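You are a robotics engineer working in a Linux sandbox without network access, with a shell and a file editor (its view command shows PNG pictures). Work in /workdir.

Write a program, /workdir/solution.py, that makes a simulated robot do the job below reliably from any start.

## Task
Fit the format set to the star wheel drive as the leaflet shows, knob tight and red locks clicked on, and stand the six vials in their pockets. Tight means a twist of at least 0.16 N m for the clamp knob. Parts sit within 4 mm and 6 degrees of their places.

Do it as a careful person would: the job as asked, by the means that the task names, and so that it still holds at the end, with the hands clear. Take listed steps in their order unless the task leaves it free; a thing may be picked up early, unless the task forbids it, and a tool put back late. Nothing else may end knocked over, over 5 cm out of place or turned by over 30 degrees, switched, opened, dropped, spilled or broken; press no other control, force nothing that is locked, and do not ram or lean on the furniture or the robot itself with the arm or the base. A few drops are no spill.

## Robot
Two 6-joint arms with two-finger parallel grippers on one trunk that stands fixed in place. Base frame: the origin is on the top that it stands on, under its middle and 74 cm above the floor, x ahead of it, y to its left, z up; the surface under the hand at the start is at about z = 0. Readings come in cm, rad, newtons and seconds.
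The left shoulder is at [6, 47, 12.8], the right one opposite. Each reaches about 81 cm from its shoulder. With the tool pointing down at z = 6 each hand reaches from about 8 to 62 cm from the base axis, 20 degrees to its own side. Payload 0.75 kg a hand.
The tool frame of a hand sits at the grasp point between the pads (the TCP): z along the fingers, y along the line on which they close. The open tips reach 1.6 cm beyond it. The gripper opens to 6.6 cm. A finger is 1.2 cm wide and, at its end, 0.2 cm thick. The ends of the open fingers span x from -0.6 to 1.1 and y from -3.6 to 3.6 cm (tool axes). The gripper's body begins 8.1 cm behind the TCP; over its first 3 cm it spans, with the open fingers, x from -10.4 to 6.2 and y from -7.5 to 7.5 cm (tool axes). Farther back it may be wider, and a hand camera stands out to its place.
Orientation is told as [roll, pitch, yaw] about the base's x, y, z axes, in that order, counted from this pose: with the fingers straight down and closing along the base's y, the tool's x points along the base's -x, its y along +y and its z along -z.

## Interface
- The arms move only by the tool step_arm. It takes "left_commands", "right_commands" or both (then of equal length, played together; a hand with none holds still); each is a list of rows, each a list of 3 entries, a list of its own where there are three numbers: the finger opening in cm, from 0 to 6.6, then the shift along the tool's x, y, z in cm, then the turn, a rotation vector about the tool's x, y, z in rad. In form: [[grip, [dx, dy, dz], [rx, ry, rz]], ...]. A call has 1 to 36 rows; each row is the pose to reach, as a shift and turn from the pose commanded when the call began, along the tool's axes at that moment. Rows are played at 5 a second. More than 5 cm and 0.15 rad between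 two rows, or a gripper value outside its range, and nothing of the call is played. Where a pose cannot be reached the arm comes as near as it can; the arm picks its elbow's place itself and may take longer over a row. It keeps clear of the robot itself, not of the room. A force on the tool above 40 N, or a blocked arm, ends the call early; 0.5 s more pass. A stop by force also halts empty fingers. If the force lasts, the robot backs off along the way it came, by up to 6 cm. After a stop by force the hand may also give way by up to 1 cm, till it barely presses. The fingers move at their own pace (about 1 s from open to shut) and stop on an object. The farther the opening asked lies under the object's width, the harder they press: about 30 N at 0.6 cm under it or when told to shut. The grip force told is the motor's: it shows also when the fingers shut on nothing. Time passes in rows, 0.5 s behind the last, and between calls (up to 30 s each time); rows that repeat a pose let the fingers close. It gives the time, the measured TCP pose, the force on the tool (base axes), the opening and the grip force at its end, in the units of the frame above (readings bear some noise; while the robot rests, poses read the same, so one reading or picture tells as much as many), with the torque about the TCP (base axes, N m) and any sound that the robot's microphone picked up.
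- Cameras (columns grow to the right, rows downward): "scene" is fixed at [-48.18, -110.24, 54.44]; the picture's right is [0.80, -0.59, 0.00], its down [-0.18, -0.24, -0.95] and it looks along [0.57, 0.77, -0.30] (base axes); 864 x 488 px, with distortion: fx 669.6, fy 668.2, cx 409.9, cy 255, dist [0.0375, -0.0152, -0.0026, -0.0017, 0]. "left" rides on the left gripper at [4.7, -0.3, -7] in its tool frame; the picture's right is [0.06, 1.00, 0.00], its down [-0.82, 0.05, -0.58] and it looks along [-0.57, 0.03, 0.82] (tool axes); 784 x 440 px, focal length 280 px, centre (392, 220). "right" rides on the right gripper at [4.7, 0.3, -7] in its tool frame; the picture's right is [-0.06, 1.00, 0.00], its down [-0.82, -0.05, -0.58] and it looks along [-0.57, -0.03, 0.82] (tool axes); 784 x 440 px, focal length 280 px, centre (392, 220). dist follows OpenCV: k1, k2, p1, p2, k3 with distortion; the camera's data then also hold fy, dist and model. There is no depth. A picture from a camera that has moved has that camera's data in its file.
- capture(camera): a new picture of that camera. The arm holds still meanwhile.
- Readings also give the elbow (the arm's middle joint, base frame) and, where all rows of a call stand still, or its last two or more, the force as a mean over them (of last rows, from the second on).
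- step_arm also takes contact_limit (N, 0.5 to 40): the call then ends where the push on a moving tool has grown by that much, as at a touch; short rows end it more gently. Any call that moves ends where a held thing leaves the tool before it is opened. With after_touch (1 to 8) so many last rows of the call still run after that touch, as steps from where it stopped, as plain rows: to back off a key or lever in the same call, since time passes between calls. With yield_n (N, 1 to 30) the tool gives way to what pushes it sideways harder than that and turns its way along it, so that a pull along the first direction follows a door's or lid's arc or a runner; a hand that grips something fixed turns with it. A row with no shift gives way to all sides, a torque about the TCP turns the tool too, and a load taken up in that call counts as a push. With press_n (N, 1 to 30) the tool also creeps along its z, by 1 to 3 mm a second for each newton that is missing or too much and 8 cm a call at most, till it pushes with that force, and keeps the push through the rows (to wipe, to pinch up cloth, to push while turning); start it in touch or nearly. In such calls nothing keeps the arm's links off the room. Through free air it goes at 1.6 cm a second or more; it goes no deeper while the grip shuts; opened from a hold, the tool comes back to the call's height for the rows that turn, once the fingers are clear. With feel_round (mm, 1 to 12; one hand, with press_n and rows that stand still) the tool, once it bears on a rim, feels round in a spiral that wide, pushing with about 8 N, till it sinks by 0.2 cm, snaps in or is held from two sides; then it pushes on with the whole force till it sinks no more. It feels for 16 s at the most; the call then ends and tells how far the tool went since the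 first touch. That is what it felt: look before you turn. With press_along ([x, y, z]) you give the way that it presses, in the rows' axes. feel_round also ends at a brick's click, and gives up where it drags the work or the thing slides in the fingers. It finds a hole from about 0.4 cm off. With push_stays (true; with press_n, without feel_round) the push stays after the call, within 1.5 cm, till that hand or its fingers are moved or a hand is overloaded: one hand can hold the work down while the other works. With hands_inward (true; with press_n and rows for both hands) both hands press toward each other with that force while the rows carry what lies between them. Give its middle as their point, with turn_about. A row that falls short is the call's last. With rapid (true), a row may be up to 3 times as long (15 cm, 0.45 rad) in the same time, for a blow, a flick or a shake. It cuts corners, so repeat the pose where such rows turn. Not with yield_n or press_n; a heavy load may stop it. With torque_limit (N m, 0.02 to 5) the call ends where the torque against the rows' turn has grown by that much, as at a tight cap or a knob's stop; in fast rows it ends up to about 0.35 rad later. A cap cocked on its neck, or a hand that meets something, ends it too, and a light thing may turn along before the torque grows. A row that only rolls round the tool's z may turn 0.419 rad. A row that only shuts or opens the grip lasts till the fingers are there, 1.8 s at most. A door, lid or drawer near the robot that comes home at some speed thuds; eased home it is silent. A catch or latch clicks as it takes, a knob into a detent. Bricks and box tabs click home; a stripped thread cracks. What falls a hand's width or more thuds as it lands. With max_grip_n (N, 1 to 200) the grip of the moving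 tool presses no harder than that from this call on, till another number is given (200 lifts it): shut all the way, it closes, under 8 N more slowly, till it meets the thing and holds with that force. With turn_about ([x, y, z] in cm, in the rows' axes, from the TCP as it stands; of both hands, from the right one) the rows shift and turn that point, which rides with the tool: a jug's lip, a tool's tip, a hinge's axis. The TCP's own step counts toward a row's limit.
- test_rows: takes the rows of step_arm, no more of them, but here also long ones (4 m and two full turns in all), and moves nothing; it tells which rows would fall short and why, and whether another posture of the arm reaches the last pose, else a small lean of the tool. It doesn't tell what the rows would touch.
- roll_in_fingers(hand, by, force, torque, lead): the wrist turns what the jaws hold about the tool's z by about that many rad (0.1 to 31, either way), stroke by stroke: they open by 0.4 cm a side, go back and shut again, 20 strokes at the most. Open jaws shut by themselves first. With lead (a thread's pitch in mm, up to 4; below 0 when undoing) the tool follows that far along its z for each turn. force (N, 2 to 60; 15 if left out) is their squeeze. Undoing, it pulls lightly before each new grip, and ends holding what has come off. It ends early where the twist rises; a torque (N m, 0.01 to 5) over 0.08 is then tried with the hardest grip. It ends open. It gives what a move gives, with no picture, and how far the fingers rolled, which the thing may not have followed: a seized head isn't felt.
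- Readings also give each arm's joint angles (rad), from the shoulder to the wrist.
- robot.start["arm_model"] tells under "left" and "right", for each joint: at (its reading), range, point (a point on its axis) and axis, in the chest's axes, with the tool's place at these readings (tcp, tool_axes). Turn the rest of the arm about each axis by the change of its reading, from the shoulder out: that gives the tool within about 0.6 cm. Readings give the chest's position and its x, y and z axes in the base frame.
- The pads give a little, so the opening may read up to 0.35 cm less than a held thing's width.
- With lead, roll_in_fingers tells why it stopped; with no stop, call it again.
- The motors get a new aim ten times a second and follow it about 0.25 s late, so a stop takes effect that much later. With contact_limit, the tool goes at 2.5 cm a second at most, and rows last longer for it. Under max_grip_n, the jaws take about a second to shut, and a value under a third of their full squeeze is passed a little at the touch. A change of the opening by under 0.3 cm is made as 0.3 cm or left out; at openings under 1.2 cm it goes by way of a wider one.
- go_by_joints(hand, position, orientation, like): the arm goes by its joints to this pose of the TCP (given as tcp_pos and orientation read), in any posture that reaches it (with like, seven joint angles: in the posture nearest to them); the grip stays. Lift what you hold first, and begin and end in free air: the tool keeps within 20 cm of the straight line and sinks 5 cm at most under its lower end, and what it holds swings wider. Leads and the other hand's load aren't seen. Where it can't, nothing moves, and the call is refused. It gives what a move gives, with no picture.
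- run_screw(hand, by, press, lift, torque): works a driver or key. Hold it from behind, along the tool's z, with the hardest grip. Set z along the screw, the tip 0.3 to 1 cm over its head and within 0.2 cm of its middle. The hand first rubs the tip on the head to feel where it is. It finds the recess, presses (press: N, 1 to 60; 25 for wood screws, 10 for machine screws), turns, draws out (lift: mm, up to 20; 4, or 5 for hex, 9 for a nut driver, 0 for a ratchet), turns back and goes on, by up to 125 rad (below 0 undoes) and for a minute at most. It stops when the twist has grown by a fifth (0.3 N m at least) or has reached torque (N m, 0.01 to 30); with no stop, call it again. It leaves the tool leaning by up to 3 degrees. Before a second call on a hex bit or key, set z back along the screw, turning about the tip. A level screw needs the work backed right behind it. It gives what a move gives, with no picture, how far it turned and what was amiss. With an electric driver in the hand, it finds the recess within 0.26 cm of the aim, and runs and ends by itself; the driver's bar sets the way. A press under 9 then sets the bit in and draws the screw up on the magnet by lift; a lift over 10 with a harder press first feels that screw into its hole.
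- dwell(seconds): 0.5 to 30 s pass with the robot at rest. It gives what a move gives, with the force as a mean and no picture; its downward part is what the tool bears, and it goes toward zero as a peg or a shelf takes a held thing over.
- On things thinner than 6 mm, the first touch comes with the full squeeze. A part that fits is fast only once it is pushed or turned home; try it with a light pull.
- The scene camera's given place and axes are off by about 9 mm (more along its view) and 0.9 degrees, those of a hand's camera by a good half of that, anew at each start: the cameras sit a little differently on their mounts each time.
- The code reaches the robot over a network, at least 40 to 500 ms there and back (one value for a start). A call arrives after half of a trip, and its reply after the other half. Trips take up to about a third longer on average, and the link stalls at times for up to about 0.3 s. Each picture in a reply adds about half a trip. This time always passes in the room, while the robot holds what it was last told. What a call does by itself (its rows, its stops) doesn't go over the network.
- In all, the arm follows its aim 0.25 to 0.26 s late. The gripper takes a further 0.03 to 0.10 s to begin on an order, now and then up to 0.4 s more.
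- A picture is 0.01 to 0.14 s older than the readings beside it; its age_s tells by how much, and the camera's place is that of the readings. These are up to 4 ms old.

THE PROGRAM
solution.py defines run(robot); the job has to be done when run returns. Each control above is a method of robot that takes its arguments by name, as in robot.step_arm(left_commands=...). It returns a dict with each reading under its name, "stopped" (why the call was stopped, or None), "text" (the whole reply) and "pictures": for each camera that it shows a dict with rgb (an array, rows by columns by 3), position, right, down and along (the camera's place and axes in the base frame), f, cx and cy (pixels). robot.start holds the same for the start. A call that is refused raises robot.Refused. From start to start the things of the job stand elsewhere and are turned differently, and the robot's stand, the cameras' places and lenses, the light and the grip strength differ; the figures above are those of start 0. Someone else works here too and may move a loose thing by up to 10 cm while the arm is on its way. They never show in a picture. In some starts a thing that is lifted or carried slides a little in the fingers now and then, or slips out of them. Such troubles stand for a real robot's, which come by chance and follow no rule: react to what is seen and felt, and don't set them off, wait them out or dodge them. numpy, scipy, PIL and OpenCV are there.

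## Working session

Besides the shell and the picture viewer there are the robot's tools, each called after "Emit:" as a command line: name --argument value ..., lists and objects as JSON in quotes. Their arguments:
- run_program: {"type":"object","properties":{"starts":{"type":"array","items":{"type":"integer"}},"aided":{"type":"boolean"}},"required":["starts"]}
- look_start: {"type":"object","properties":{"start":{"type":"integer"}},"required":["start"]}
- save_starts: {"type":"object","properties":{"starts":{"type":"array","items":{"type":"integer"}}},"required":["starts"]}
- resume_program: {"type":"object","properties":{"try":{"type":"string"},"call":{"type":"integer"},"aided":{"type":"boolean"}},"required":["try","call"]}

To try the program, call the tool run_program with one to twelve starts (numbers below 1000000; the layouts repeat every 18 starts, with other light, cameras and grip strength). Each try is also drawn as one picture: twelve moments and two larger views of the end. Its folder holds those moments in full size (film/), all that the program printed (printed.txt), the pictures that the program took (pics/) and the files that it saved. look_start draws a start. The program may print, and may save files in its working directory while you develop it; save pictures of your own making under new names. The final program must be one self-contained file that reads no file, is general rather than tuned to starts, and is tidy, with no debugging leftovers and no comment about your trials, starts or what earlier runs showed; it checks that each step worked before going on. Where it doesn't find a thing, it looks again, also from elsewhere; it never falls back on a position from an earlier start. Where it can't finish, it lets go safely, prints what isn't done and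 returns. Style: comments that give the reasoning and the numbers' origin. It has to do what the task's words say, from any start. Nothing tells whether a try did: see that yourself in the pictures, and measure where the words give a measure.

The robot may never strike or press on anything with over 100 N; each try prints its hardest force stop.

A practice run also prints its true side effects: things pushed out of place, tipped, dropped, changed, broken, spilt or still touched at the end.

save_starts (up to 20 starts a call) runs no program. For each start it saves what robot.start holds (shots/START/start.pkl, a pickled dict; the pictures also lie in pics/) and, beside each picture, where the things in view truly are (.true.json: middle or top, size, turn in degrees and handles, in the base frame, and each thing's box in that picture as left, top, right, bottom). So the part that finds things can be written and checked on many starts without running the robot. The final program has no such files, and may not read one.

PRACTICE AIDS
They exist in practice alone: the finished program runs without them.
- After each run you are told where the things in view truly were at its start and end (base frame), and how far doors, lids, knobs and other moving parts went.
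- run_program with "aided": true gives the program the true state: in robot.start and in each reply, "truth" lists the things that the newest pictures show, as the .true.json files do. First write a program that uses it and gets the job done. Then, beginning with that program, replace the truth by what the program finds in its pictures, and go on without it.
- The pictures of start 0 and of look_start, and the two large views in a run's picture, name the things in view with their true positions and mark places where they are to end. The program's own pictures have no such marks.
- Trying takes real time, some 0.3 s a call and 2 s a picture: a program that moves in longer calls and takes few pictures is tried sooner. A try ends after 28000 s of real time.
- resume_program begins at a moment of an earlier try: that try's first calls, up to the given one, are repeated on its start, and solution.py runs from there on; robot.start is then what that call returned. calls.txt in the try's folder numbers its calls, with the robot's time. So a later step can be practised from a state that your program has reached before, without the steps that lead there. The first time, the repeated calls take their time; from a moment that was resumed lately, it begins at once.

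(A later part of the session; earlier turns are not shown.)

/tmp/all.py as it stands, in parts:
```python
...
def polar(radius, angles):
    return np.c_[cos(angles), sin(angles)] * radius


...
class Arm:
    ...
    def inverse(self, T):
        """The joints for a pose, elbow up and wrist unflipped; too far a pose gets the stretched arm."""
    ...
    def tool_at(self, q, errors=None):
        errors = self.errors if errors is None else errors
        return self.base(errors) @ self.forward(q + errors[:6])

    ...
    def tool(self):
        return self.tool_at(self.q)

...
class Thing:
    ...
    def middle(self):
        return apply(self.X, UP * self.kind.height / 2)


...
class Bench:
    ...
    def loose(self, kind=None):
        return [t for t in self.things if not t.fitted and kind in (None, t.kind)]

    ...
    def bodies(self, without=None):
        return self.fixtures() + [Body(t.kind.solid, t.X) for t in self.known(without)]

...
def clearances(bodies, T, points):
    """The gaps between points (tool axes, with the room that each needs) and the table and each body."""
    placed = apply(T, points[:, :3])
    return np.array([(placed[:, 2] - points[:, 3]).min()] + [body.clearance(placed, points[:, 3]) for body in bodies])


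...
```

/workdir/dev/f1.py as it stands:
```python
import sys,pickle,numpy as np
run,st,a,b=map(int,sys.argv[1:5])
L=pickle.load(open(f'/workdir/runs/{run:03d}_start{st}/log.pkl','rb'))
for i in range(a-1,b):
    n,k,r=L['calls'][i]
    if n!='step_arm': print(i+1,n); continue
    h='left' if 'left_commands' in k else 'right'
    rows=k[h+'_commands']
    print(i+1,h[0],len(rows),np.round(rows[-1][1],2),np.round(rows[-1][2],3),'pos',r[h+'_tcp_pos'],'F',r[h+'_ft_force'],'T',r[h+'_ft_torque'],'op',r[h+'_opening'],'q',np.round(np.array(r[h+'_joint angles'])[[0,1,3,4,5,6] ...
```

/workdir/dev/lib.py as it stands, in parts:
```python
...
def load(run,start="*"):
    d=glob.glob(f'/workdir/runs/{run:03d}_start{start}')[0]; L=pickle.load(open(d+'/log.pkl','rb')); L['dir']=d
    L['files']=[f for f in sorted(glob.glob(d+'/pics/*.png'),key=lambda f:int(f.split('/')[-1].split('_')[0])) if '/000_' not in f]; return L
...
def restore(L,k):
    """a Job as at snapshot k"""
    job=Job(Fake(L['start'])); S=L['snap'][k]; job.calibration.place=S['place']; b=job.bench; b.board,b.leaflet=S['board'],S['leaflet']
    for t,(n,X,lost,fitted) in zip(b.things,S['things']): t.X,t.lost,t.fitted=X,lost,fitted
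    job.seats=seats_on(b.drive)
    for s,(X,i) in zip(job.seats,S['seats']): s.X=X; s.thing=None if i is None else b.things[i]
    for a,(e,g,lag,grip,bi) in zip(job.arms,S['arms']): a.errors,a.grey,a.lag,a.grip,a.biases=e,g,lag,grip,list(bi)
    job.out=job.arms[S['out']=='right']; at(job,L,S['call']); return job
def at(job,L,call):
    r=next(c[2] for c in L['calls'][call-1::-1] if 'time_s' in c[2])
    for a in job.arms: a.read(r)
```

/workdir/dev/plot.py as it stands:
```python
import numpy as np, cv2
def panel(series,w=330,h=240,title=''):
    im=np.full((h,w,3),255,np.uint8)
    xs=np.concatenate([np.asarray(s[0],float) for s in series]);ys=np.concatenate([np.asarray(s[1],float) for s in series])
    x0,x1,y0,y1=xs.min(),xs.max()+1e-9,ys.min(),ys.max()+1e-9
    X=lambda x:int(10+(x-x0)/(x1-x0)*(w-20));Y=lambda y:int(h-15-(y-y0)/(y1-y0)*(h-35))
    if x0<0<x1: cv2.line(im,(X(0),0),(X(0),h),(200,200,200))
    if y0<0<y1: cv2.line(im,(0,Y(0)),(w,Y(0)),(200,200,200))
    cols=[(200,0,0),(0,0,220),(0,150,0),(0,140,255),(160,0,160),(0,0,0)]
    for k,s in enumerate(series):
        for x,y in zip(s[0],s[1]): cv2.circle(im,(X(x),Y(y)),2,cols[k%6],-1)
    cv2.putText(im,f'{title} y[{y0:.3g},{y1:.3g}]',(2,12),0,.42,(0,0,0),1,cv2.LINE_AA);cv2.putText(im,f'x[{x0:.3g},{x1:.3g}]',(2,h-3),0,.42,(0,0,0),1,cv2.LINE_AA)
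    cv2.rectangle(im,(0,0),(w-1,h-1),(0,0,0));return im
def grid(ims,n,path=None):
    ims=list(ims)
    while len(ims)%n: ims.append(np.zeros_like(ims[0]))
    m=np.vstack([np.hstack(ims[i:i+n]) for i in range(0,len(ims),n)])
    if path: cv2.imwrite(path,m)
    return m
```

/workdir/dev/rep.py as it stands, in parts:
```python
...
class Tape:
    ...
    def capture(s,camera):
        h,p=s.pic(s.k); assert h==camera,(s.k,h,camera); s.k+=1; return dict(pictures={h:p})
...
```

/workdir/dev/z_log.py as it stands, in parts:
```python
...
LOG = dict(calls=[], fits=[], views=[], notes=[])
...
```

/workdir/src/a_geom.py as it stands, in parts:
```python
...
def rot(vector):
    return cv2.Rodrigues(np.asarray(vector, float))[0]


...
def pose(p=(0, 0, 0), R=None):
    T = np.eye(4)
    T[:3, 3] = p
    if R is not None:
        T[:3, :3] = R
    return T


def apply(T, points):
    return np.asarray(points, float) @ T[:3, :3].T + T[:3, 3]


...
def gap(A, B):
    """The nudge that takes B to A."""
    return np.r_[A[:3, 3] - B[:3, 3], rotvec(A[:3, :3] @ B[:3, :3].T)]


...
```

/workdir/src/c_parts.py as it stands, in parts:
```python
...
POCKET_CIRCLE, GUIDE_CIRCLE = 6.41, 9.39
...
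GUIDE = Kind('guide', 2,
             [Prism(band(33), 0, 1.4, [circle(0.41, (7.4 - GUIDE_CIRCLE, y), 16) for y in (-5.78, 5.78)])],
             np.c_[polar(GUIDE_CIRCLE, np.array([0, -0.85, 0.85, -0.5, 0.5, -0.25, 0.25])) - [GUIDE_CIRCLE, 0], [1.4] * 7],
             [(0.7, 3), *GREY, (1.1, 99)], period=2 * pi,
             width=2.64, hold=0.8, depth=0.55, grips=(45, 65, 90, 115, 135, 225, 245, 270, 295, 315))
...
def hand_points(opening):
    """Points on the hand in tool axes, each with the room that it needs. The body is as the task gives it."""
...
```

Emit:
run_program --starts '[104,122,140,116,120,113,117,121,114,123]' --aided true

```text
start 104: the program ran to its end; ended at 1092 s after 590 calls; force stops 0; side effects: none; picture: runs/028_start104/film.png
truly, at the start (base frame, cm): bronze thrust ring middle [40.5, 47.8, 0.4], turned 21.0 degrees; thick steel washer middle [32.0, 47.5, 0.4], turned -53.0 degrees; star wheel middle [14.7, 15.6, 1.1], turned -102.0 degrees; star wheel middle [42.2, 23.5, 1.1], turned -110.0 degrees; curved guide middle [36.3, -17.6, 0.7], turned -91.0 degrees; curved guide middle [33.0, -25.2, 0.7], turned -90.0 degrees; test vial middle [37.1, -46.2, 3.9], turned 68.0 degrees; test vial middle [58.3, -39.1, 3.9], turned 23.0 degrees; test vial middle [47.6, -25.4, 3.9], turned -154.0 degrees; test vial middle [23.3, -32.0, 3.9], turned 134.0 degrees; test vial middle [43.8, -32.9, 3.9], turned 24.0 degrees; test vial middle [60.2, -31.4, 3.9], turned 28.0 degrees; clamp knob middle [21.0, 35.3, 1.6], turned 162.0 degrees; quick lock middle [45.9, 11.1, 1.1], turned -146.0 degrees; quick lock middle [1.9, -7.3, 1.1], turned -64.0 degrees; quick lock middle [2.7, -25.7, 1.1], turned -143.0 degrees
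truly, at the end (base frame, cm): thick steel washer middle [33.0, 0.9, 6.8], turned -54.0 degrees; star wheel middle [33.0, 1.0, 5.3], turned -91.0 degrees; star wheel middle [33.0, 1.0, 3.1], turned -91.0 degrees; curved guide middle [33.1, 8.6, 3.5], turned 90.0 degrees; curved guide middle [33.0, -6.6, 3.5], turned -90.0 degrees; test vial middle [32.9, -5.3, 5.1], turned 112.0 degrees; test vial middle [37.5, 5.4, 5.1], turned 26.0 degrees; test vial middle [37.4, -3.5, 5.1], turned -125.0 degrees; test vial middle [33.1, 7.3, 5.1], turned 177.0 degrees; test vial middle [28.5, 5.7, 5.1], turned 80.0 degrees; test vial middle [28.5, -3.5, 5.1], turned 58.0 degrees; clamp knob middle [33.0, 1.0, 8.9], turned 6.0 degrees; quick lock middle [38.8, 8.4, 5.3], turned -15.0 degrees; quick lock middle [38.8, -6.4, 5.3], turned -76.0 degrees; quick lock middle [27.2, -6.4, 5.3], turned -174.0 degrees; quick lock middle [27.2, 8.4, 5.3], turned -62.0 degrees
real 1982 s; cpu 322 calls 590 pics 128

start 122: the program ran to its end; ended at 875 s after 439 calls; force stops 0; side effects: none; picture: runs/028_start122/film.png
truly, at the start (base frame, cm): bronze thrust ring middle [40.5, 47.8, 0.4], turned 21.0 degrees; thick steel washer middle [32.0, 47.5, 0.4], turned -53.0 degrees; star wheel middle [14.7, 15.6, 1.1], turned -102.0 degrees; star wheel middle [42.2, 23.5, 1.1], turned -110.0 degrees; curved guide middle [36.3, -17.6, 0.7], turned -91.0 degrees; curved guide middle [33.0, -25.2, 0.7], turned -90.0 degrees; test vial middle [37.1, -46.2, 3.9], turned 68.0 degrees; test vial middle [58.4, -39.1, 3.9], turned 23.0 degrees; test vial middle [47.6, -25.4, 3.9], turned -154.0 degrees; test vial middle [23.3, -32.0, 3.9], turned 134.0 degrees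; test vial middle [43.9, -32.9, 3.9], turned 24.0 degrees; test vial middle [60.2, -31.4, 3.9], turned 28.0 degrees; clamp knob middle [21.0, 35.3, 1.6], turned 162.0 degrees; quick lock middle [45.9, 11.1, 1.1], turned -146.0 degrees; quick lock middle [1.9, -7.3, 1.1], turned -64.0 degrees; quick lock middle [2.7, -25.7, 1.1], turned -143.0 degrees
truly, at the end (base frame, cm): thick steel washer middle [33.0, 1.0, 6.8], turned -41.0 degrees; star wheel middle [33.0, 1.0, 5.3], turned -90.0 degrees; star wheel middle [33.0, 1.0, 3.1], turned -90.0 degrees; curved guide middle [33.0, 8.6, 3.5], turned 90.0 degrees; curved guide middle [33.0, -6.6, 3.5], turned -90.0 degrees; test vial middle [37.1, -46.2, 3.9], turned 68.0 degrees; test vial middle [58.4, -39.1, 3.9], turned 23.0 degrees; test vial middle [47.6, -25.4, 3.9], turned -154.0 degrees; test vial middle [23.3, -32.0, 3.9], turned 134.0 degrees; test vial middle [43.9, -32.9, 3.9], turned 24.0 degrees; test vial middle [60.2, -31.4, 3.9], turned 28.0 degrees; clamp knob middle [33.0, 1.0, 8.9], turned 1.0 degrees; quick lock middle [38.8, 8.4, 5.3], turned -12.0 degrees; quick lock middle [1.9, -7.3, 1.1], turned -64.0 degrees; quick lock middle [27.2, -6.4, 5.3], turned 168.0 degrees; quick lock middle [27.2, 8.4, 5.3], turned -64.0 degrees
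real 1743 s; cpu 289 calls 439 pics 99

start 140: the program ran to its end; ended at 1283 s after 599 calls; force stops 0; side effects: none; picture: runs/028_start140/film.png
truly, at the start (base frame, cm): bronze thrust ring middle [40.5, 47.8, 0.4], turned 21.0 degrees; thick steel washer middle [32.0, 47.5, 0.4], turned -53.0 degrees; star wheel middle [14.7, 15.6, 1.1], turned -102.0 degrees; star wheel middle [42.2, 23.5, 1.1], turned -110.0 degrees; curved guide middle [36.3, -17.6, 0.7], turned -91.0 degrees; curved guide middle [33.0, -25.2, 0.7], turned -90.0 degrees; test vial middle [37.1, -46.2, 3.9], turned 68.0 degrees; test vial middle [58.4, -39.1, 3.9], turned 23.0 degrees; test vial middle [47.6, -25.4, 3.9], turned -154.0 degrees; test vial middle [43.9, -32.9, 3.9], turned 24.0 degrees; test vial middle [60.2, -31.4, 3.9], turned 28.0 degrees; clamp knob middle [21.0, 35.3, 1.6], turned 162.0 degrees; quick lock middle [45.9, 11.1, 1.1], turned -146.0 degrees; quick lock middle [1.9, -7.3, 1.1], turned -64.0 degrees; quick lock middle [2.7, -25.7, 1.1], turned -143.0 degrees; quick lock middle [16.2, -5.9, 1.1], turned -63.0 degrees
truly, at the end (base frame, cm): thick steel washer middle [33.0, 1.0, 6.8], turned -52.0 degrees; star wheel middle [33.0, 1.1, 5.3], turned -90.0 degrees; star wheel middle [33.0, 1.0, 3.1], turned -90.0 degrees; curved guide middle [33.0, 8.6, 3.5], turned 91.0 degrees; curved guide middle [33.1, -6.6, 3.5], turned -90.0 degrees; test vial middle [33.1, -5.3, 5.1], turned 82.0 degrees; test vial middle [37.7, 5.6, 5.1], turned 22.0 degrees; test vial middle [37.5, -3.6, 5.1], turned -124.0 degrees; test vial middle [33.1, 7.4, 5.1], turned 178.0 degrees; test vial middle [28.6, 5.7, 5.1], turned 84.0 degrees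; test vial middle [28.6, -3.4, 5.1], turned 56.0 degrees; clamp knob middle [33.0, 1.0, 8.9], turned 69.0 degrees; quick lock middle [38.8, 8.4, 5.3], turned -76.0 degrees; quick lock middle [38.8, -6.4, 5.3], turned -76.0 degrees; quick lock middle [27.2, -6.4, 5.3], turned 167.0 degrees; quick lock middle [27.2, 8.4, 5.3], turned -54.0 degrees
real 2113 s; cpu 330 calls 599 pics 131

start 116: the program ran to its end; ended at 1130 s after 595 calls; force stops 0; side effects: none; picture: runs/028_start116/film.png
truly, at the start (base frame, cm): bronze thrust ring middle [46.2, 40.7, 1.6], turned 145.0 degrees; thick steel washer middle [39.3, 37.4, 1.6], turned -63.0 degrees; star wheel middle [12.5, 15.1, 1.1], turned -118.0 degrees; star wheel middle [42.2, 23.5, 1.1], turned -110.0 degrees; curved guide middle [33.0, -18.7, 0.7], turned -90.0 degrees; curved guide middle [36.9, -25.9, 0.7], turned -91.0 degrees; test vial middle [29.8, -33.4, 3.9], turned -36.0 degrees; test vial middle [36.0, -38.0, 3.9], turned -85.0 degrees; test vial middle [7.9, -18.3, 3.9], turned -68.0 degrees; test vial middle [33.0, -47.1, 3.9], turned -92.0 degrees; test vial middle [59.2, -27.6, 3.9], turned -121.0 degrees; test vial middle [44.9, -40.6, 3.9], turned -159.0 degrees; clamp knob middle [19.2, 36.5, 1.6], turned 165.0 degrees; quick lock middle [16.0, -11.5, 1.1], turned 124.0 degrees; quick lock middle [45.8, -7.6, 1.1], turned -178.0 degrees; quick lock middle [13.6, -6.2, 1.1], turned 107.0 degrees
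truly, at the end (base frame, cm): thick steel washer middle [33.1, 1.0, 6.8], turned -53.0 degrees; star wheel middle [33.0, 1.0, 5.3], turned -90.0 degrees; star wheel middle [33.0, 1.0, 3.1], turned -89.0 degrees; curved guide middle [33.0, -6.5, 3.5], turned -90.0 degrees; curved guide middle [33.0, 8.6, 3.5], turned 91.0 degrees; test vial middle [28.5, 5.6, 5.1], turned 16.0 degrees; test vial middle [37.6, -3.5, 5.1], turned -9.0 degrees; test vial middle [33.0, 7.4, 5.1], turned -27.0 degrees; test vial middle [33.1, -5.3, 5.1], turned -61.0 degrees; test vial middle [28.5, -3.4, 5.1], turned -124.0 degrees; test vial middle [37.7, 5.6, 5.1], turned -162.0 degrees; clamp knob middle [33.0, 1.0, 8.9], turned -173.0 degrees; quick lock middle [27.2, -6.4, 5.3], turned 106.0 degrees; quick lock middle [38.8, 8.4, 5.3], turned -144.0 degrees; quick lock middle [27.2, 8.4, 5.3], turned 111.0 degrees; quick lock middle [38.8, -6.4, 5.3], turned -40.0 degrees
real 1932 s; cpu 296 calls 595 pics 128

start 120: the program ran to its end; ended at 1222 s after 595 calls; force stops 0; side effects: none; picture: runs/028_start120/film.png
truly, at the start (base frame, cm): bronze thrust ring middle [35.5, 44.7, 0.4], turned -103.0 degrees; thick steel washer middle [17.4, 2.7, 0.4], turned -172.0 degrees; star wheel middle [22.2, 22.6, 1.1], turned 10.0 degrees; star wheel middle [47.2, 18.5, 1.1], turned -110.0 degrees; curved guide middle [39.4, -22.3, 0.7], turned -96.0 degrees; curved guide middle [38.8, -33.8, 0.7], turned -76.0 degrees; test vial middle [52.7, -44.5, 3.9], turned -56.0 degrees; test vial middle [38.0, -43.2, 3.9], turned -137.0 degrees; test vial middle [14.4, -8.0, 3.9], turned -18.0 degrees; test vial middle [64.3, -32.6, 3.9], turned -36.0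 degrees; test vial middle [20.1, -39.8, 3.9], turned -61.0 degrees; test vial middle [51.2, -14.5, 3.9], turned -142.0 degrees; clamp knob middle [30.0, 35.8, 1.8], turned -123.0 degrees; quick lock middle [26.3, 10.4, 1.1], turned -104.0 degrees; quick lock middle [22.3, -28.0, 1.1], turned -57.0 degrees; quick lock middle [23.9, -16.0, 1.1], turned 164.0 degrees
truly, at the end (base frame, cm): thick steel washer middle [38.0, -3.9, 6.8], turned -169.0 degrees; star wheel middle [38.0, -4.0, 5.3], turned 90.0 degrees; star wheel middle [38.0, -4.0, 3.1], turned -180.0 degrees; curved guide middle [38.0, 3.7, 3.5], turned 90.0 degrees; curved guide middle [38.0, -11.5, 3.5], turned -90.0 degrees; test vial middle [42.7, -8.5, 5.1], turned 28.0 degrees; test vial middle [38.1, -10.3, 5.1], turned -117.0 degrees; test vial middle [38.1, 2.4, 5.1], turned 41.0 degrees; test vial middle [33.6, -8.5, 5.1], turned -21.0 degrees; test vial middle [33.5, 0.7, 5.1], turned 46.0 degrees; test vial middle [42.6, 0.5, 5.1], turned -140.0 degrees; clamp knob middle [38.0, -4.0, 8.9], turned -111.0 degrees; quick lock middle [43.8, 3.4, 5.3], turned -55.0 degrees; quick lock middle [32.2, -11.4, 5.3], turned -57.0 degrees; quick lock middle [43.8, -11.4, 5.3], turned 125.0 degrees; quick lock middle [32.2, 3.4, 5.3], turned -176.0 degrees
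real 1972 s; cpu 269 calls 595 pics 126

start 113: the program ran to its end; ended at 1269 s after 472 calls; force stops 1, the hardest at 42 N; side effects: none; picture: runs/028_start113/film.png
truly, at the start (base frame, cm): bronze thrust ring middle [25.5, -8.1, 1.6], turned 44.0 degrees; thick steel washer middle [54.8, 23.8, 0.4], turned -57.0 degrees; star wheel middle [18.0, 18.1, 1.1], turned 175.0 degrees; star wheel middle [37.2, 18.5, 1.1], turned -110.0 degrees; curved guide middle [31.9, -22.9, 0.7], turned -94.0 degrees; curved guide middle [18.7, -48.0, 0.7], turned 176.0 degrees; test vial middle [49.1, -37.8, 3.9], turned 24.0 degrees; test vial middle [33.1, -35.4, 3.9], turned -48.0 degrees; test vial middle [49.4, -30.8, 3.9], turned -70.0 degrees; test vial middle [20.7, -34.3, 3.9], turned -141.0 degrees; test vial middle [43.4, -52.7, 3.9], turned -94.0 degrees; clamp knob middle [32.5, 34.4, 2.8], turned 95.0 degrees; quick lock middle [14.2, 33.3, 1.1], turned 174.0 degrees; quick lock middle [9.8, 2.9, 1.1], turned -115.0 degrees; quick lock middle [0.1, -14.7, 1.1], turned 178.0 degrees; leaflet middle [54.4, -4.0, 13.3], turned -90.0 degrees
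truly, at the end (base frame, cm): thick steel washer middle [28.1, -4.0, 6.8], turned -83.0 degrees; star wheel middle [28.0, -4.0, 5.3], turned 178.0 degrees; star wheel middle [28.0, -4.0, 3.1], turned -90.0 degrees; curved guide middle [28.0, 3.7, 3.5], turned 90.0 degrees; curved guide middle [24.3, -50.6, 3.1], turned 45.0 degrees; test vial middle [49.1, -37.8, 3.9], turned 24.0 degrees; test vial middle [34.8, -38.3, 1.5], turned 31.0 degrees; test vial middle [17.5, -24.6, 3.9], turned -75.0 degrees; test vial middle [49.4, -30.8, 3.9], turned -70.0 degrees; test vial middle [20.7, -34.3, 3.9], turned -141.0 degrees; test vial middle [43.4, -52.7, 3.9], turned -94.0 degrees; clamp knob middle [28.0, -4.0, 8.9], turned 124.0 degrees; quick lock middle [14.2, 33.3, 1.1], turned 174.0 degrees; quick lock middle [9.8, 2.9, 1.1], turned -115.0 degrees; quick lock middle [0.1, -14.7, 1.1], turned 178.0 degrees; quick lock middle [9.7, -32.4, 1.1], turned 107.0 degrees
real 2011 s; cpu 358 calls 472 pics 129

start 117: the program ran to its end; ended at 1053 s after 571 calls; force stops 0; side effects: none; picture: runs/028_start117/film.png
truly, at the start (base frame, cm): bronze thrust ring middle [63.2, 27.8, 0.4], turned 78.0 degrees; thick steel washer middle [31.6, 42.8, 0.4], turned 91.0 degrees; star wheel middle [19.4, 16.5, 1.1], turned 176.0 degrees; star wheel middle [47.2, 18.5, 1.1], turned -110.0 degrees; curved guide middle [61.2, -42.4, 0.7], turned 155.0 degrees; curved guide middle [23.3, -42.6, 0.7], turned 122.0 degrees; test vial middle [27.6, -21.4, 3.9], turned -39.0 degrees; test vial middle [23.2, -8.7, 3.9], turned -124.0 degrees; test vial middle [47.2, -21.1, 3.9], turned 120.0 degrees; test vial middle [38.4, -31.0, 3.9], turned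 177.0 degrees; test vial middle [34.8, -24.2, 3.9], turned 108.0 degrees; test vial middle [40.7, -46.3, 3.9], turned 150.0 degrees; clamp knob middle [32.9, 35.6, 2.8], turned 11.0 degrees; quick lock middle [25.6, -2.8, 1.1], turned 59.0 degrees; quick lock middle [22.9, -15.1, 1.1], turned 133.0 degrees; quick lock middle [49.6, -3.0, 1.1], turned 113.0 degrees
truly, at the end (base frame, cm): thick steel washer middle [38.1, -4.0, 6.8], turned 123.0 degrees; star wheel middle [38.0, -4.0, 5.3], turned 90.0 degrees; star wheel middle [38.0, -4.0, 3.1], turned -90.0 degrees; curved guide middle [38.1, -11.6, 3.5], turned -90.0 degrees; curved guide middle [37.9, 3.6, 3.5], turned 90.0 degrees; test vial middle [33.4, 0.5, 5.1], turned 34.0 degrees; test vial middle [37.8, 2.4, 5.1], turned -113.0 degrees; test vial middle [42.4, 0.7, 5.1], turned 166.0 degrees; test vial middle [38.1, -10.4, 5.1], turned -169.0 degrees; test vial middle [42.7, -8.5, 5.1], turned 166.0 degrees; test vial middle [33.5, -8.5, 5.1], turned 162.0 degrees; clamp knob middle [38.0, -4.0, 8.9], turned -54.0 degrees; quick lock middle [32.2, 3.4, 5.3], turned 110.0 degrees; quick lock middle [32.2, -11.4, 5.3], turned 105.0 degrees; quick lock middle [43.8, 3.4, 5.3], turned 171.0 degrees; quick lock middle [43.8, -11.4, 5.3], turned -134.0 degrees
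real 1910 s; cpu 280 calls 571 pics 122

start 121: the program ran to its end; ended at 1107 s after 561 calls; force stops 0; side effects: none; picture: runs/028_start121/film.png
truly, at the start (base frame, cm): bronze thrust ring middle [64.1, 24.9, 0.4], turned 139.0 degrees; thick steel washer middle [17.6, 23.6, 0.4], turned -83.0 degrees; star wheel middle [30.5, 18.5, 1.1], turned -78.0 degrees; star wheel middle [47.2, 18.5, 1.1], turned -110.0 degrees; curved guide middle [10.9, -12.2, 0.7], turned -18.0 degrees; curved guide middle [40.8, -30.7, 0.7], turned -85.0 degrees; test vial middle [42.6, -38.3, 3.9], turned 111.0 degrees; test vial middle [42.8, -21.4, 3.9], turned -87.0 degrees; test vial middle [30.7, -51.0, 3.9], turned 161.0 degrees; test vial middle [42.3, -44.9, 3.9], turned 0.0 degrees; test vial middle [20.1, -36.4, 3.9], turned 24.0 degrees; test vial middle [43.9, -51.1, 3.9], turned -79.0 degrees; clamp knob middle [49.9, 37.2, 2.8], turned -16.0 degrees; quick lock middle [51.1, 1.6, 1.1], turned 178.0 degrees; quick lock middle [20.9, 2.8, 1.1], turned 30.0 degrees; quick lock middle [14.7, 14.9, 1.1], turned 70.0 degrees
truly, at the end (base frame, cm): thick steel washer middle [37.9, -3.9, 6.8], turned -166.0 degrees; star wheel middle [38.0, -4.0, 5.3], turned -1.0 degrees; star wheel middle [38.0, -4.0, 3.1], turned -91.0 degrees; curved guide middle [38.1, 3.6, 3.5], turned 90.0 degrees; curved guide middle [38.1, -11.6, 3.5], turned -90.0 degrees; test vial middle [33.5, 0.6, 5.1], turned -156.0 degrees; test vial middle [42.7, 0.6, 5.1], turned -118.0 degrees; test vial middle [42.5, -8.6, 5.1], turned -110.0 degrees; test vial middle [37.9, -10.4, 5.1], turned 47.0 degrees; test vial middle [38.1, 2.5, 5.1], turned 129.0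 degrees; test vial middle [33.4, -8.4, 5.1], turned -52.0 degrees; clamp knob middle [38.0, -4.0, 8.9], turned -55.0 degrees; quick lock middle [32.2, -11.4, 5.3], turned 130.0 degrees; quick lock middle [43.8, 3.4, 5.3], turned 53.0 degrees; quick lock middle [32.2, 3.4, 5.3], turned 86.0 degrees; quick lock middle [43.8, -11.4, 5.3], turned 147.0 degrees
real 1910 s; cpu 272 calls 561 pics 122

start 114: the program ran to its end; ended at 1221 s after 590 calls; force stops 0; side effects: none; picture: runs/028_start114/film.png
truly, at the start (base frame, cm): bronze thrust ring middle [60.1, 42.8, 0.4], turned 54.0 degrees; thick steel washer middle [34.9, -1.4, 1.6], turned -106.0 degrees; star wheel middle [16.4, 16.3, 1.1], turned 169.0 degrees; star wheel middle [47.2, 18.5, 1.1], turned -110.0 degrees; curved guide middle [38.0, -23.7, 0.7], turned -90.0 degrees; curved guide middle [37.6, -33.0, 0.7], turned -92.0 degrees; test vial middle [18.3, -30.4, 3.9], turned 1.0 degrees; test vial middle [38.5, -40.7, 3.9], turned -70.0 degrees; test vial middle [7.6, -17.9, 3.9], turned 152.0 degrees; test vial middle [32.2, -41.2, 3.9], turned 6.0 degrees; test vial middle [16.3, -35.8, 3.9], turned -173.0 degrees; test vial middle [50.7, -41.2, 3.9], turned 37.0 degrees; clamp knob middle [27.9, 38.6, 1.6], turned -126.0 degrees; quick lock middle [24.4, -14.5, 1.1], turned -116.0 degrees; quick lock middle [15.6, -8.1, 1.1], turned -24.0 degrees; leaflet middle [61.7, -13.8, 13.3], turned -89.0 degrees
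truly, at the end (base frame, cm): thick steel washer middle [38.0, -3.9, 6.8], turned -51.0 degrees; star wheel middle [38.0, -4.0, 5.3], turned -179.0 degrees; star wheel middle [38.0, -4.0, 3.1], turned -89.0 degrees; curved guide middle [38.0, 3.6, 3.5], turned 90.0 degrees; curved guide middle [38.1, -11.6, 3.5], turned -90.0 degrees; test vial middle [33.4, 0.6, 5.1], turned 77.0 degrees; test vial middle [42.6, -8.6, 5.1], turned 33.0 degrees; test vial middle [38.0, 2.4, 5.1], turned -164.0 degrees; test vial middle [38.0, -10.5, 5.1], turned 29.0 degrees; test vial middle [33.6, -8.5, 5.1], turned -9.0 degrees; test vial middle [42.6, 0.7, 5.1], turned 35.0 degrees; clamp knob middle [38.0, -4.0, 8.9], turned -173.0 degrees; quick lock middle [32.2, -11.4, 5.3], turned -112.0 degrees; quick lock middle [43.8, 3.4, 5.3], turned -23.0 degrees; quick lock middle [32.2, 3.4, 5.3], turned -3.0 degrees; quick lock middle [43.8, -11.4, 5.3], turned 67.0 degrees
real 2015 s; cpu 284 calls 590 pics 126

start 123: the program ran to its end; ended at 1118 s after 593 calls; force stops 0; side effects: none; picture: runs/028_start123/film.png
truly, at the start (base frame, cm): bronze thrust ring middle [43.2, 44.0, 1.4], turned -164.0 degrees; thick steel washer middle [32.4, -2.5, 1.6], turned -4.0 degrees; star wheel middle [24.5, 25.3, 1.1], turned 88.0 degrees; star wheel middle [41.5, 25.7, 1.1], turned -112.0 degrees; curved guide middle [27.8, -14.8, 0.7], turned -98.0 degrees; curved guide middle [36.3, -28.9, 0.7], turned -70.0 degrees; test vial middle [46.1, -17.7, 3.9], turned -73.0 degrees; test vial middle [20.6, -34.9, 3.9], turned -168.0 degrees; test vial middle [40.0, -39.2, 3.9], turned -11.0 degrees; test vial middle [17.0, -23.8, 3.9], turned 136.0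 degrees; test vial middle [56.4, -27.6, 3.9], turned -160.0 degrees; test vial middle [49.9, -37.5, 3.9], turned -26.0 degrees; clamp knob middle [19.8, 38.8, 1.6], turned 100.0 degrees; quick lock middle [12.6, -9.4, 1.1], turned 70.0 degrees; quick lock middle [13.9, 25.6, 1.1], turned -27.0 degrees; quick lock middle [14.3, -0.3, 1.1], turned -169.0 degrees
truly, at the end (base frame, cm): thick steel washer middle [33.0, 1.1, 6.8], turned -12.0 degrees; star wheel middle [33.0, 1.0, 5.3], turned 89.0 degrees; star wheel middle [33.0, 1.0, 3.1], turned 179.0 degrees; curved guide middle [33.0, 8.7, 3.5], turned 90.0 degrees; curved guide middle [33.1, -6.6, 3.5], turned -90.0 degrees; test vial middle [37.5, 5.5, 5.1], turned -35.0 degrees; test vial middle [28.4, 5.6, 5.1], turned -107.0 degrees; test vial middle [32.9, -5.3, 5.1], turned 25.0 degrees; test vial middle [33.1, 7.4, 5.1], turned 166.0 degrees; test vial middle [28.5, -3.4, 5.1], turned -147.0 degrees; test vial middle [37.6, -3.6, 5.1], turned 53.0 degrees; clamp knob middle [33.0, 1.0, 8.9], turned 122.0 degrees; quick lock middle [27.2, -6.4, 5.3], turned 55.0 degrees; quick lock middle [38.8, 8.4, 5.3], turned 26.0 degrees; quick lock middle [27.2, 8.4, 5.3], turned 159.0 degrees; quick lock middle [38.8, -6.4, 5.3], turned -98.0 degrees
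real 1989 s; cpu 302 calls 593 pics 129
```

```bash
cd /workdir; python3 dev/sm.py 28 122 | tail -22 | cut -c1-200; echo; awk '/== guide/{n++} n>=2' runs/028_start113/out.txt | cut -c1-210 | head -50
```

```text
 screw True 7 strokes 0.31@0.9 0.31@1.0 0.38@1.1 '' |guid285 Tgur Tgul d |guid326 Tgur d |lock348 Tlol d cT1 |lock370 Tlol d cT1 |lock391 Tlor d cT3 |lock415 Tlor
 lock: the robot's own body is in the way
 Tlor
 lock: the robot's own body is in the way
 lock: no hand can get at it
 search lock 1 pics [('[1.2 -7.2 1.1]', 'lean 0', 'was', '[1.3 -7.2 0.0]')]
 lock: no hand can get at it
 search lock 1 pics [('[1.2 -7.2 1.1]', 'lean 0', 'was', '[1.2 -7.2 0.0]')]
 lock: no hand can get at it
 search lock 1 pics [('[1.2 -7.2 1.1]', 'lean 0', 'was', '[1.2 -7.2 0.0]')]
 lock: no hand can get at it
 search lock 1 pics [('[1.2 -7.2 1.1]', 'lean 0', 'was', '[1.2 -7.2 0.0]')]
 lock: no hand can get at it
 search lock 1 pics [('[1.2 -7.2 1.1]', 'lean 0', 'was', '[1.2 -7.2 0.0]')]
 lock: no hand can get at it
 search lock 1 pics [('[1.2 -7.2 1.1]', 'lean 0', 'was', '[1.2 -7.2 0.0]')]
 Tlor
 lock: the robot's own body is in the way
 lock: no hand can get at it
 giving up: the lock could not be fitted
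 not done: lock, vial, vial, vial, vial, vial, vial
 end t875 cpu289 heard [...]

== guide call 271 t558
  near p63  q0.68 n71 [-0.2 -0.1 -0.7 0.2 0.0 0.0]
 take c271 p63 guide r tilt 10 cost 16 at [17.2 -47.8 0.1] to [9.5 -10.5 0.0] seen [0.6 -8.0 -0.6 -0.3 -0.2 5.0] down [-0.1 -0.2 -0.2] open 2.54
   [call 281 step_arm stopped: stopped in row 28 (right hand): the force on the tool passed its limit at 42 N (the readings are from after the stop); the commanded pose is now the measured one ]
guide: the right arm was held up (stopped in row 28 (right hand): the force on the tool passed its limit at 42 N (the readings are from after the stop); the commanded pose is now the measured one)
   [call 282 step_arm stopped: stopped in row 29 (right hand): the held thing left the tool; the commanded pose is now the measured one ]
guide: the right arm was held up (stopped in row 29 (right hand): the held thing left the tool; the commanded pose is now the measured one)
 search guide 24 pics [('[27.8 6.8 2.2]', 'lean 0', 'was', '[16.9 -49.2 0.1]')]
guide: no hand can get at it
 search guide 10 pics [('[28.0 6.3 2.2]', 'lean 0', 'was', '[27.8 6.8 1.5]')]
guide: no hand can get at it
 search guide 3 pics [('[28.5 6.2 2.2]', 'lean 0', 'was', '[28.0 6.3 1.5]')]
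  near p102 MISSING q0.10 n20 [0.1 -0.3 -0.1 0.0 0.0 1.5]
 take c379 p102 guide r tilt 10 cost 38 at [28.5 6.2 1.5] to [29.0 -25.5 0.0] seen [0.0 0.0 0.0 0.0 0.0 0.0] down [1.4 -2.0 16.8] open 3.78
guide: it is no longer under the hand
 search guide 3 pics [('[28.7 5.8 2.2]', 'lean 0', 'was', '[28.5 6.2 1.5]')]
  near p107 MISSING q0.00 n15 [-0.2 -2.7 -0.4 0.4 0.1 -1.8]
 take c397 p107 guide r tilt 10 cost 34 at [28.7 5.8 1.5] to [29.0 -25.5 0.0] seen [0.0 0.0 0.0 0.0 0.0 0.0] down [-0.3 -0.6 19.7] open 3.78
guide: it is no longer under the hand
 search guide 3 pics [('[28.9 5.9 2.2]', 'lean 0', 'was', '[28.7 5.8 1.5]')]
  near p112 MISSING q0.00 n16 [-0.3 -3.1 -0.5 0.4 0.1 -2.4]
 take c415 p112 guide r tilt 10 cost 42 at [28.9 5.9 1.5] to [29.0 -25.5 0.0] seen [0.0 0.0 0.0 0.0 0.0 0.0] down [0.3 -0.5 19.7] open 3.78
guide: it is no longer under the hand
 search guide 3 pics [('[29.0 5.9 2.2]', 'lean 0', 'was', '[28.9 5.9 1.5]')]
 take c433 p116 guide r tilt 20 cost 43 at [29.0 5.9 1.5] to [29.0 -25.5 0.0] seen [0.0 0.0 0.0 0.0 0.0 0.0] down [-17.8 -21.3 69.6] open 6.59
guide: it is not where it was
 search guide 10 pics [('[28.5 5.2 2.3]', 'lean 11', 'was', '[29.0 5.9 1.5]')]
 take c462 p127 guide r tilt 10 cost 34 at [28.6 5.1 1.6] to [9.5 -10.5 0.0] seen [0.0 0.0 0.0 0.0 0.0 0.0] down [-15.3 3.9 73.5] open 6.59
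guide: it is not where it was
 search guide 1 pics [('[28.6 5.2 2.3]', 'lean 13', 'was', '[28.6 5.1 1.6]')]
 take c468 p129 guide r tilt 10 cost 35 at [28.7 5.0 1.6] to [9.5 -10.5 0.0] seen [0.0 0.0 0.0 0.0 0.0 0.0] down [-12.2 5.4 71.4] open 6.59
guide: it is not where it was
giving up: the guide could not be fitted
not done: guide, lock, lock, lock, lock, vial, vial, vial, vial, vial, vial
end t1269 cpu358 heard []
```

View /workdir/runs/028_start113/film.png

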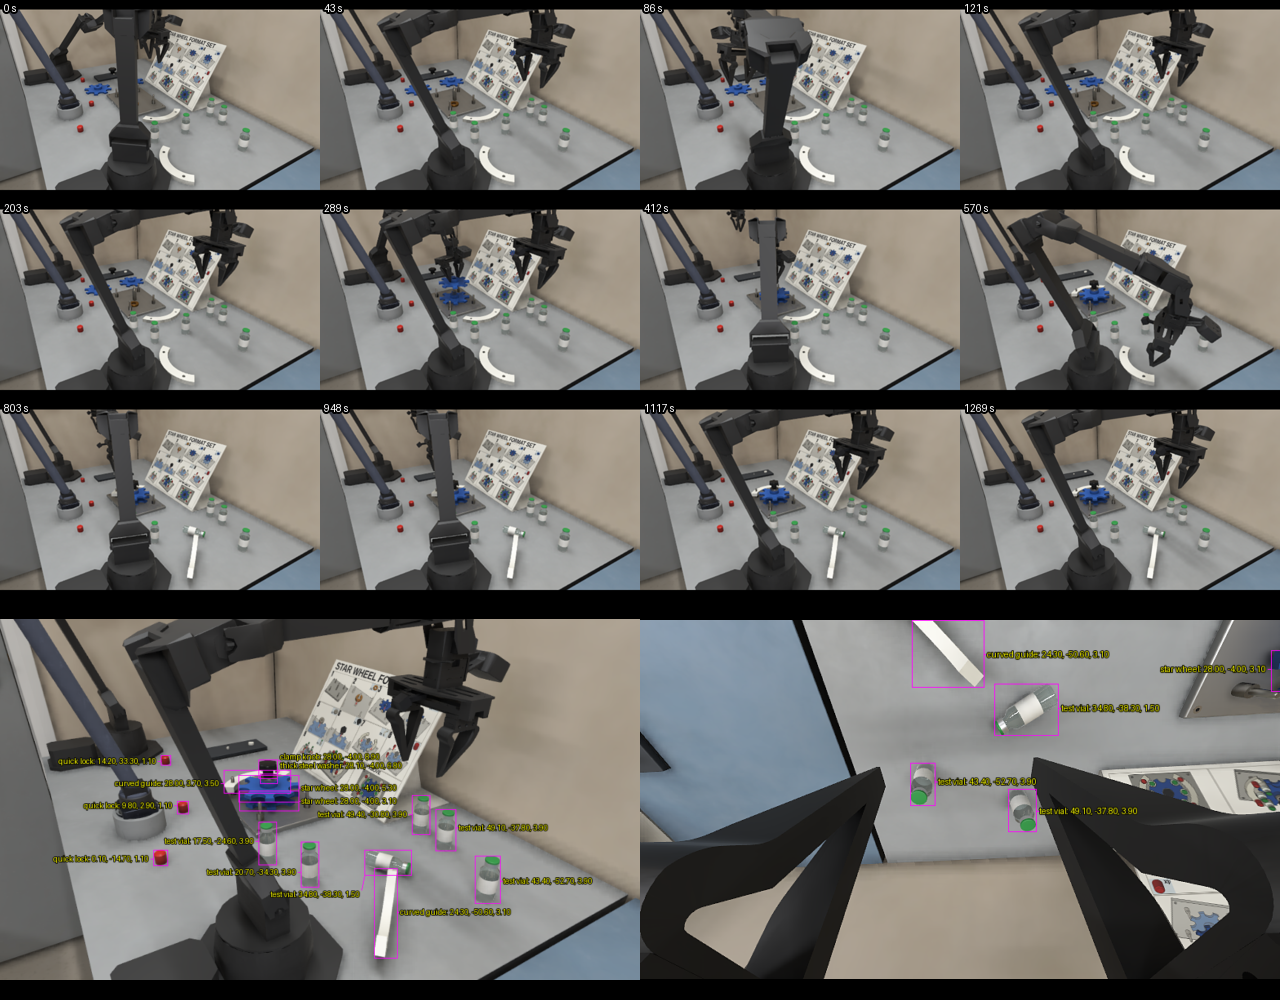

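```bash
cd /workdir/dev && python3 f1.py 28 113 274 284 | cut -c1-200; python3 - <<'E'
from lib import *
L=load(28,'113'); job=restore(L,6); a=job.arms[1]
n,k,r=L['calls'][280]; print(r['text'][:600])
at(job,L,280); q0=a.q.copy(); T0=a.tool; R0=a.reading
print('begin',T0[:3,3],q0, 'shoulder',a.shoulder)
for i,row in enumerate(k['right_commands']):
    T=R0@pose(row[1],rot(row[2])); q=a.inverse(T)
    if i%3==0: print(i+1,T[:3,3].round(1),q.round(2))
at(job,L,281); print('stop',a.tool[:3,3],a.q)
for i,m in enumerate(L['views']):
    if 270<m['call']<290: print(i,m['call'],[(t['name'][:6],t['centre'],t['tilt'],t['yaw']) for t in m['truth'] if 'guide' in t['name'] or ('vial' in t['name'] and t['centre'][0]<36)])
E
```

```text
274 capture
275 test_rows
276 r 7 [-0.78 -0.26  6.42] [ 0.032 -0.005 -0.086] pos [20.69, -54.98, 3.97] F [1.2, 0.1, 7.1] T [0.26, 0.24, -0.06] op 3.78 q [-0.59 -0.26  2.56  0.09  1.04  0.14]  
277 capture
278 r 4 [-0.39 -0.18  1.92] [-0.005 -0.002  0.019] pos [20.59, -55.06, 1.98] F [0.7, 0.8, 7.0] T [0.16, 0.32, 0.12] op 3.78 q [-0.6  -0.2   2.59  0.1   0.95  0.14]  
279 r 2 [-0.28  0.09 -0.39] [-0.    -0.015 -0.002] pos [20.58, -55.06, 1.96] F [-5.5, 3.0, -1.2] T [-0.09, -0.15, 0.02] op 3.78 q [-0.6  -0.2   2.59  0.1   0.95  0.14]  
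280 r 1 [-0.  0.  0.] [ 0.  0. -0.] pos [20.6, -55.07, 1.96] F [0.3, -0.1, 0.9] T [0.21, 0.28, 0.0] op 2.54 q [-0.6  -0.2   2.59  0.1   0.94  0.14]  
281 r 33 [31.94 23.71  4.98] [ 0.17   0.025 -0.496] pos [18.6, -17.53, 14.12] F [3.3, 10.9, 5.2] T [0.89, 0.03, 0.1] op 2.89 q [ 1.04 -0.06  1.95  0.21  1.3   1.29]  STOP
282 r 29 [-14.51 -35.04   6.78] [-0.144  0.006  0.479] pos [20.11, -55.62, 5.25] F [-0.3, 0.3, -1.7] T [-0.09, -0.1, -0.05] op 0.0 q [-0.64 -0.31  2.54  0.09  1.1   0.13]  STOP
283 r 2 [-0.01 -0.    0.05] [0.001 0.003 0.   ] pos [20.11, -55.62, 5.25] F [-0.3, -0.7, 2.7] T [0.18, 0.22, 0.01] op 0.0 q [-0.64 -0.31  2.54  0.09  1.1   0.13]  
284 r 1 [-0.  0. -0.] [ 0.  0. -0.] pos [20.11, -55.62, 5.25] F [-1.1, 0.2, 3.1] T [0.19, 0.21, 0.02] op 1.11 q [-0.64 -0.31  2.54  0.09  1.1   0.13]  
time_s: 582.1
left_tcp_pos: [31.17, 47.27, 25.52]
left_orientation: [-0.019, 0.033, 0.01]
left_ft_force: [-0.2, 0.0, -0.2]
left_ft_torque: [0.03, 0.0, 0.02]
left_opening: 6.56
left_grip_force: 0.1
left_joint angles: [-0.026, -0.33, 0.0, 1.822, 0.019, 1.684, -0.016]
left_elbow: [1.9, 46.9, 43.11]
right_tcp_pos: [18.6, -17.53, 14.12]
right_orientation: [0.0, 0.202, -0.304]
right_ft_force: [3.3, 10.9, 5.2]
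right_ft_torque: [0.89, 0.03, 0.1]
right_opening: 2.89
right_grip_force: 33.2
right_joint angles: [1.044, -0.058, 0.0, 1.948, 0.206, 1.302, 1.288]
right_elbow: [8.11, -43.39, 43.11]
right joint
begin [ 20.465 -55.611   1.866] [-0.602 -0.202  2.589  0.094  0.944  0.138] shoulder [  6.   -47.    12.79]
1 [ 20.9 -55.2   4.3] [-0.6  -0.28  2.55  0.09  1.05  0.15]
4 [ 20.9 -55.1   8.6] [-0.6  -0.39  2.47  0.09  1.24  0.16]
7 [ 22.1 -54.2  13.6] [-0.53 -0.44  2.33  0.1   1.44  0.21]
10 [ 25.1 -51.1  13.8] [-0.33 -0.39  2.28  0.11  1.42  0.35]
13 [ 27.8 -46.3  14. ] [-0.09 -0.32  2.22  0.13  1.4   0.51]
16 [ 29.2 -39.5  14. ] [ 0.19 -0.25  2.15  0.15  1.37  0.7 ]
19 [ 28.3 -31.7  14. ] [ 0.47 -0.18  2.08  0.18  1.34  0.9 ]
22 [ 25.2 -24.4  13.8] [ 0.74 -0.11  2.02  0.2   1.32  1.08]
25 [ 20.5 -18.8  13.5] [ 0.96 -0.05  1.97  0.22  1.3   1.23]
28 [ 15.2 -14.7  13.2] [ 1.16 -0.    1.92  0.23  1.28  1.36]
31 [ 15.1 -15.3   6.1] [1.16 0.09 2.06 0.25 1.06 1.31]
stop [ 19.14  -17.505  14.104] [ 1.043 -0.061  1.951  0.204  1.302  1.288]
60 271 [('curved', [28.0, 3.7, 3.5], 0, 90.0), ('curved', [18.7, -48.0, 0.7], 0, 176.0), ('test v', [33.1, -35.4, 3.9], 0, -48.0), ('test v', [20.7, -34.3, 3.9], 0, -141.0)]
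61 274 [('curved', [28.0, 3.7, 3.5], 0, 90.0), ('curved', [18.7, -48.0, 0.7], 0, 176.0), ('test v', [33.1, -35.4, 3.9], 0, -48.0), ('test v', [20.7, -34.3, 3.9], 0, -141.0)]
62 277 [('curved', [28.0, 3.7, 3.5], 0, 90.0), ('curved', [18.7, -48.0, 0.7], 0, 176.0), ('test v', [33.1, -35.4, 3.9], 0, -48.0), ('test v', [20.7, -34.3, 3.9], 0, -141.0)]
63 287 [('curved', [28.0, 3.7, 3.5], 0, 90.0), ('curved', [24.3, -50.6, 3.1], 90, 45.0), ('test v', [34.8, -38.3, 1.5], 90, 31.0), ('test v', [17.5, -24.6, 3.9], 0, -75.0), ('test v', [20.7, -34.3, 3.9], 0, -141.0)]
```

```bash
cd /workdir/dev && python3 - <<'E'
from lib import *
L=load(28,'113'); job=restore(L,6); a=job.arms[1]; b=job.bench
g=b.loose(GUIDE)[0]; f=[f for f in LOG] if 0 else [f for f in L['fits'] if f['views']==[62] and f['model']=='GUIDE'][-1]
at(job,L,280); H=inv(a.tool)@f['X']; print('hold',H.round(2))
ends=np.array([[*(polar(GUIDE_CIRCLE,np.array([x]))[0]-[GUIDE_CIRCLE,0]),0.7] for x in (-0.978,0,0.978)])
print('begin',apply(a.tool@H,ends).round(1)); R0=a.reading; bias=gap(a.tool,R0)
n,k,r=L['calls'][280]
for i in (15,18,21,23,24,25,26,27,32):
    row=k['right_commands'][i]; T=a.tool_at(a.inverse(R0@pose(row[1],rot(row[2])))); print(i+1,apply(T@H,ends).round(1).tolist(), 'hand',clearances(b.bodies(without=g),T,hand_points(2.6)).round(1).min())
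at(job,L,281); print('stop',apply(a.tool@H,ends).round(1), a.tool.round(2)); print([ (t.kind.name[:2],t.middle.round().tolist()) for t in b.things])
print(r['text'][600:])
E
ls ../runs/028_start113/film
```

```text
hold [[ 0.7  -0.7   0.17  6.7 ]
 [-0.71 -0.71 -0.    2.73]
 [ 0.12 -0.12 -0.99  3.15]
 [ 0.    0.    0.    1.  ]]
begin [[ 21.3 -40.8   0.7]
 [ 17.3 -48.7   0.6]
 [ 21.5 -56.4   0.6]]
16 [[27.1, -25.3, 12.5], [24.9, -33.9, 12.5], [30.8, -40.5, 12.7]] hand 3.0
19 [[25.1, -17.6, 12.5], [23.7, -26.3, 12.5], [30.1, -32.4, 12.6]] hand 3.0
22 [[20.9, -10.5, 12.4], [20.1, -19.3, 12.4], [27.0, -24.8, 12.5]] hand 3.0
24 [[17.3, -6.6, 12.3], [16.9, -15.5, 12.3], [24.0, -20.7, 12.3]] hand 3.0
25 [[15.4, -5.0, 12.2], [15.2, -13.8, 12.2], [22.4, -19.0, 12.2]] hand 3.0
26 [[13.4, -3.6, 12.2], [13.4, -12.4, 12.1], [20.7, -17.4, 12.1]] hand 3.0
27 [[11.4, -2.3, 12.1], [11.5, -11.1, 12.1], [18.9, -16.0, 12.0]] hand 3.0
28 [[9.3, -1.2, 12.0], [9.5, -10.0, 12.0], [17.0, -14.7, 11.9]] hand 3.0
33 [[9.2, -1.9, 3.0], [9.5, -10.7, 3.0], [17.0, -15.4, 3.0]] hand 2.6
stop [[ 13.1  -4.   12.7]
 [ 13.1 -12.8  12.7]
 [ 20.5 -17.7  12.9]] [[ -0.95   0.29  -0.14  19.14]
 [  0.29   0.96   0.05 -17.51]
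 [  0.15   0.01  -0.99  14.1 ]
 [  0.     0.     0.     1.  ]]
[('st', [28.0, -4.0, 5.0]), ('st', [28.0, -4.0, 3.0]), ('gu', [28.0, 5.0, 4.0]), ('gu', [17.0, -48.0, 1.0]), ('br', [28.0, -4.0, 2.0]), ('lo', [0.0, -15.0, 1.0]), ('lo', [10.0, 3.0, 1.0]), ('lo', [10.0, -32.0, 1.0]), ('lo', [15.0, 33.0, 1.0]), ('vi', [18.0, -25.0, 4.0]), ('vi', [49.0, -38.0, 4.0]), ('vi', [50.0, -31.0, 4.0]), ('vi', [33.0, -36.0, 4.0]), ('vi', [21.0, -34.0, 4.0]), ('vi', [44.0, -53.0, 4.0]), ('kn', [28.0, -4.0, 9.0]), ('wa', [28.0, -4.0, 7.0])]
s allow a turn about the tool's z of: [1.745, -4.363]
chest position: [-0.0, 0.01, 12.79]
chest axes: [[1.0, 0.0, 0.0], [0.0, 1.0, 0.0], [0.0, 0.0, 1.0]]
stops so far: 1, the hardest at 42 N
stopped in row 28 (right hand): the force on the tool passed its limit at 42 N (the readings are from after the stop); the commanded pose is now the measured one
00_0s.png
01_43s.png
02_86s.png
03_121s.png
04_203s.png
05_289s.png
06_412s.png
07_570s.png
08_803s.png
09_948s.png
10_1117s.png
11_1269s.png
```

```bash
cd /workdir && cat > solution.py <<'E'
def run(robot):
    print(robot.start['right_tcp_pos'], robot.start['right_opening'], robot.start.get('stopped'))
    for c in ('scene', 'right', 'left'):
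        r = robot.capture(camera=c)
        print([(t['name'], t['centre'], t.get('tilt')) for t in r.get('truth') or [] if 'guide' in t['name']])
E
```

```text
(no output)
```

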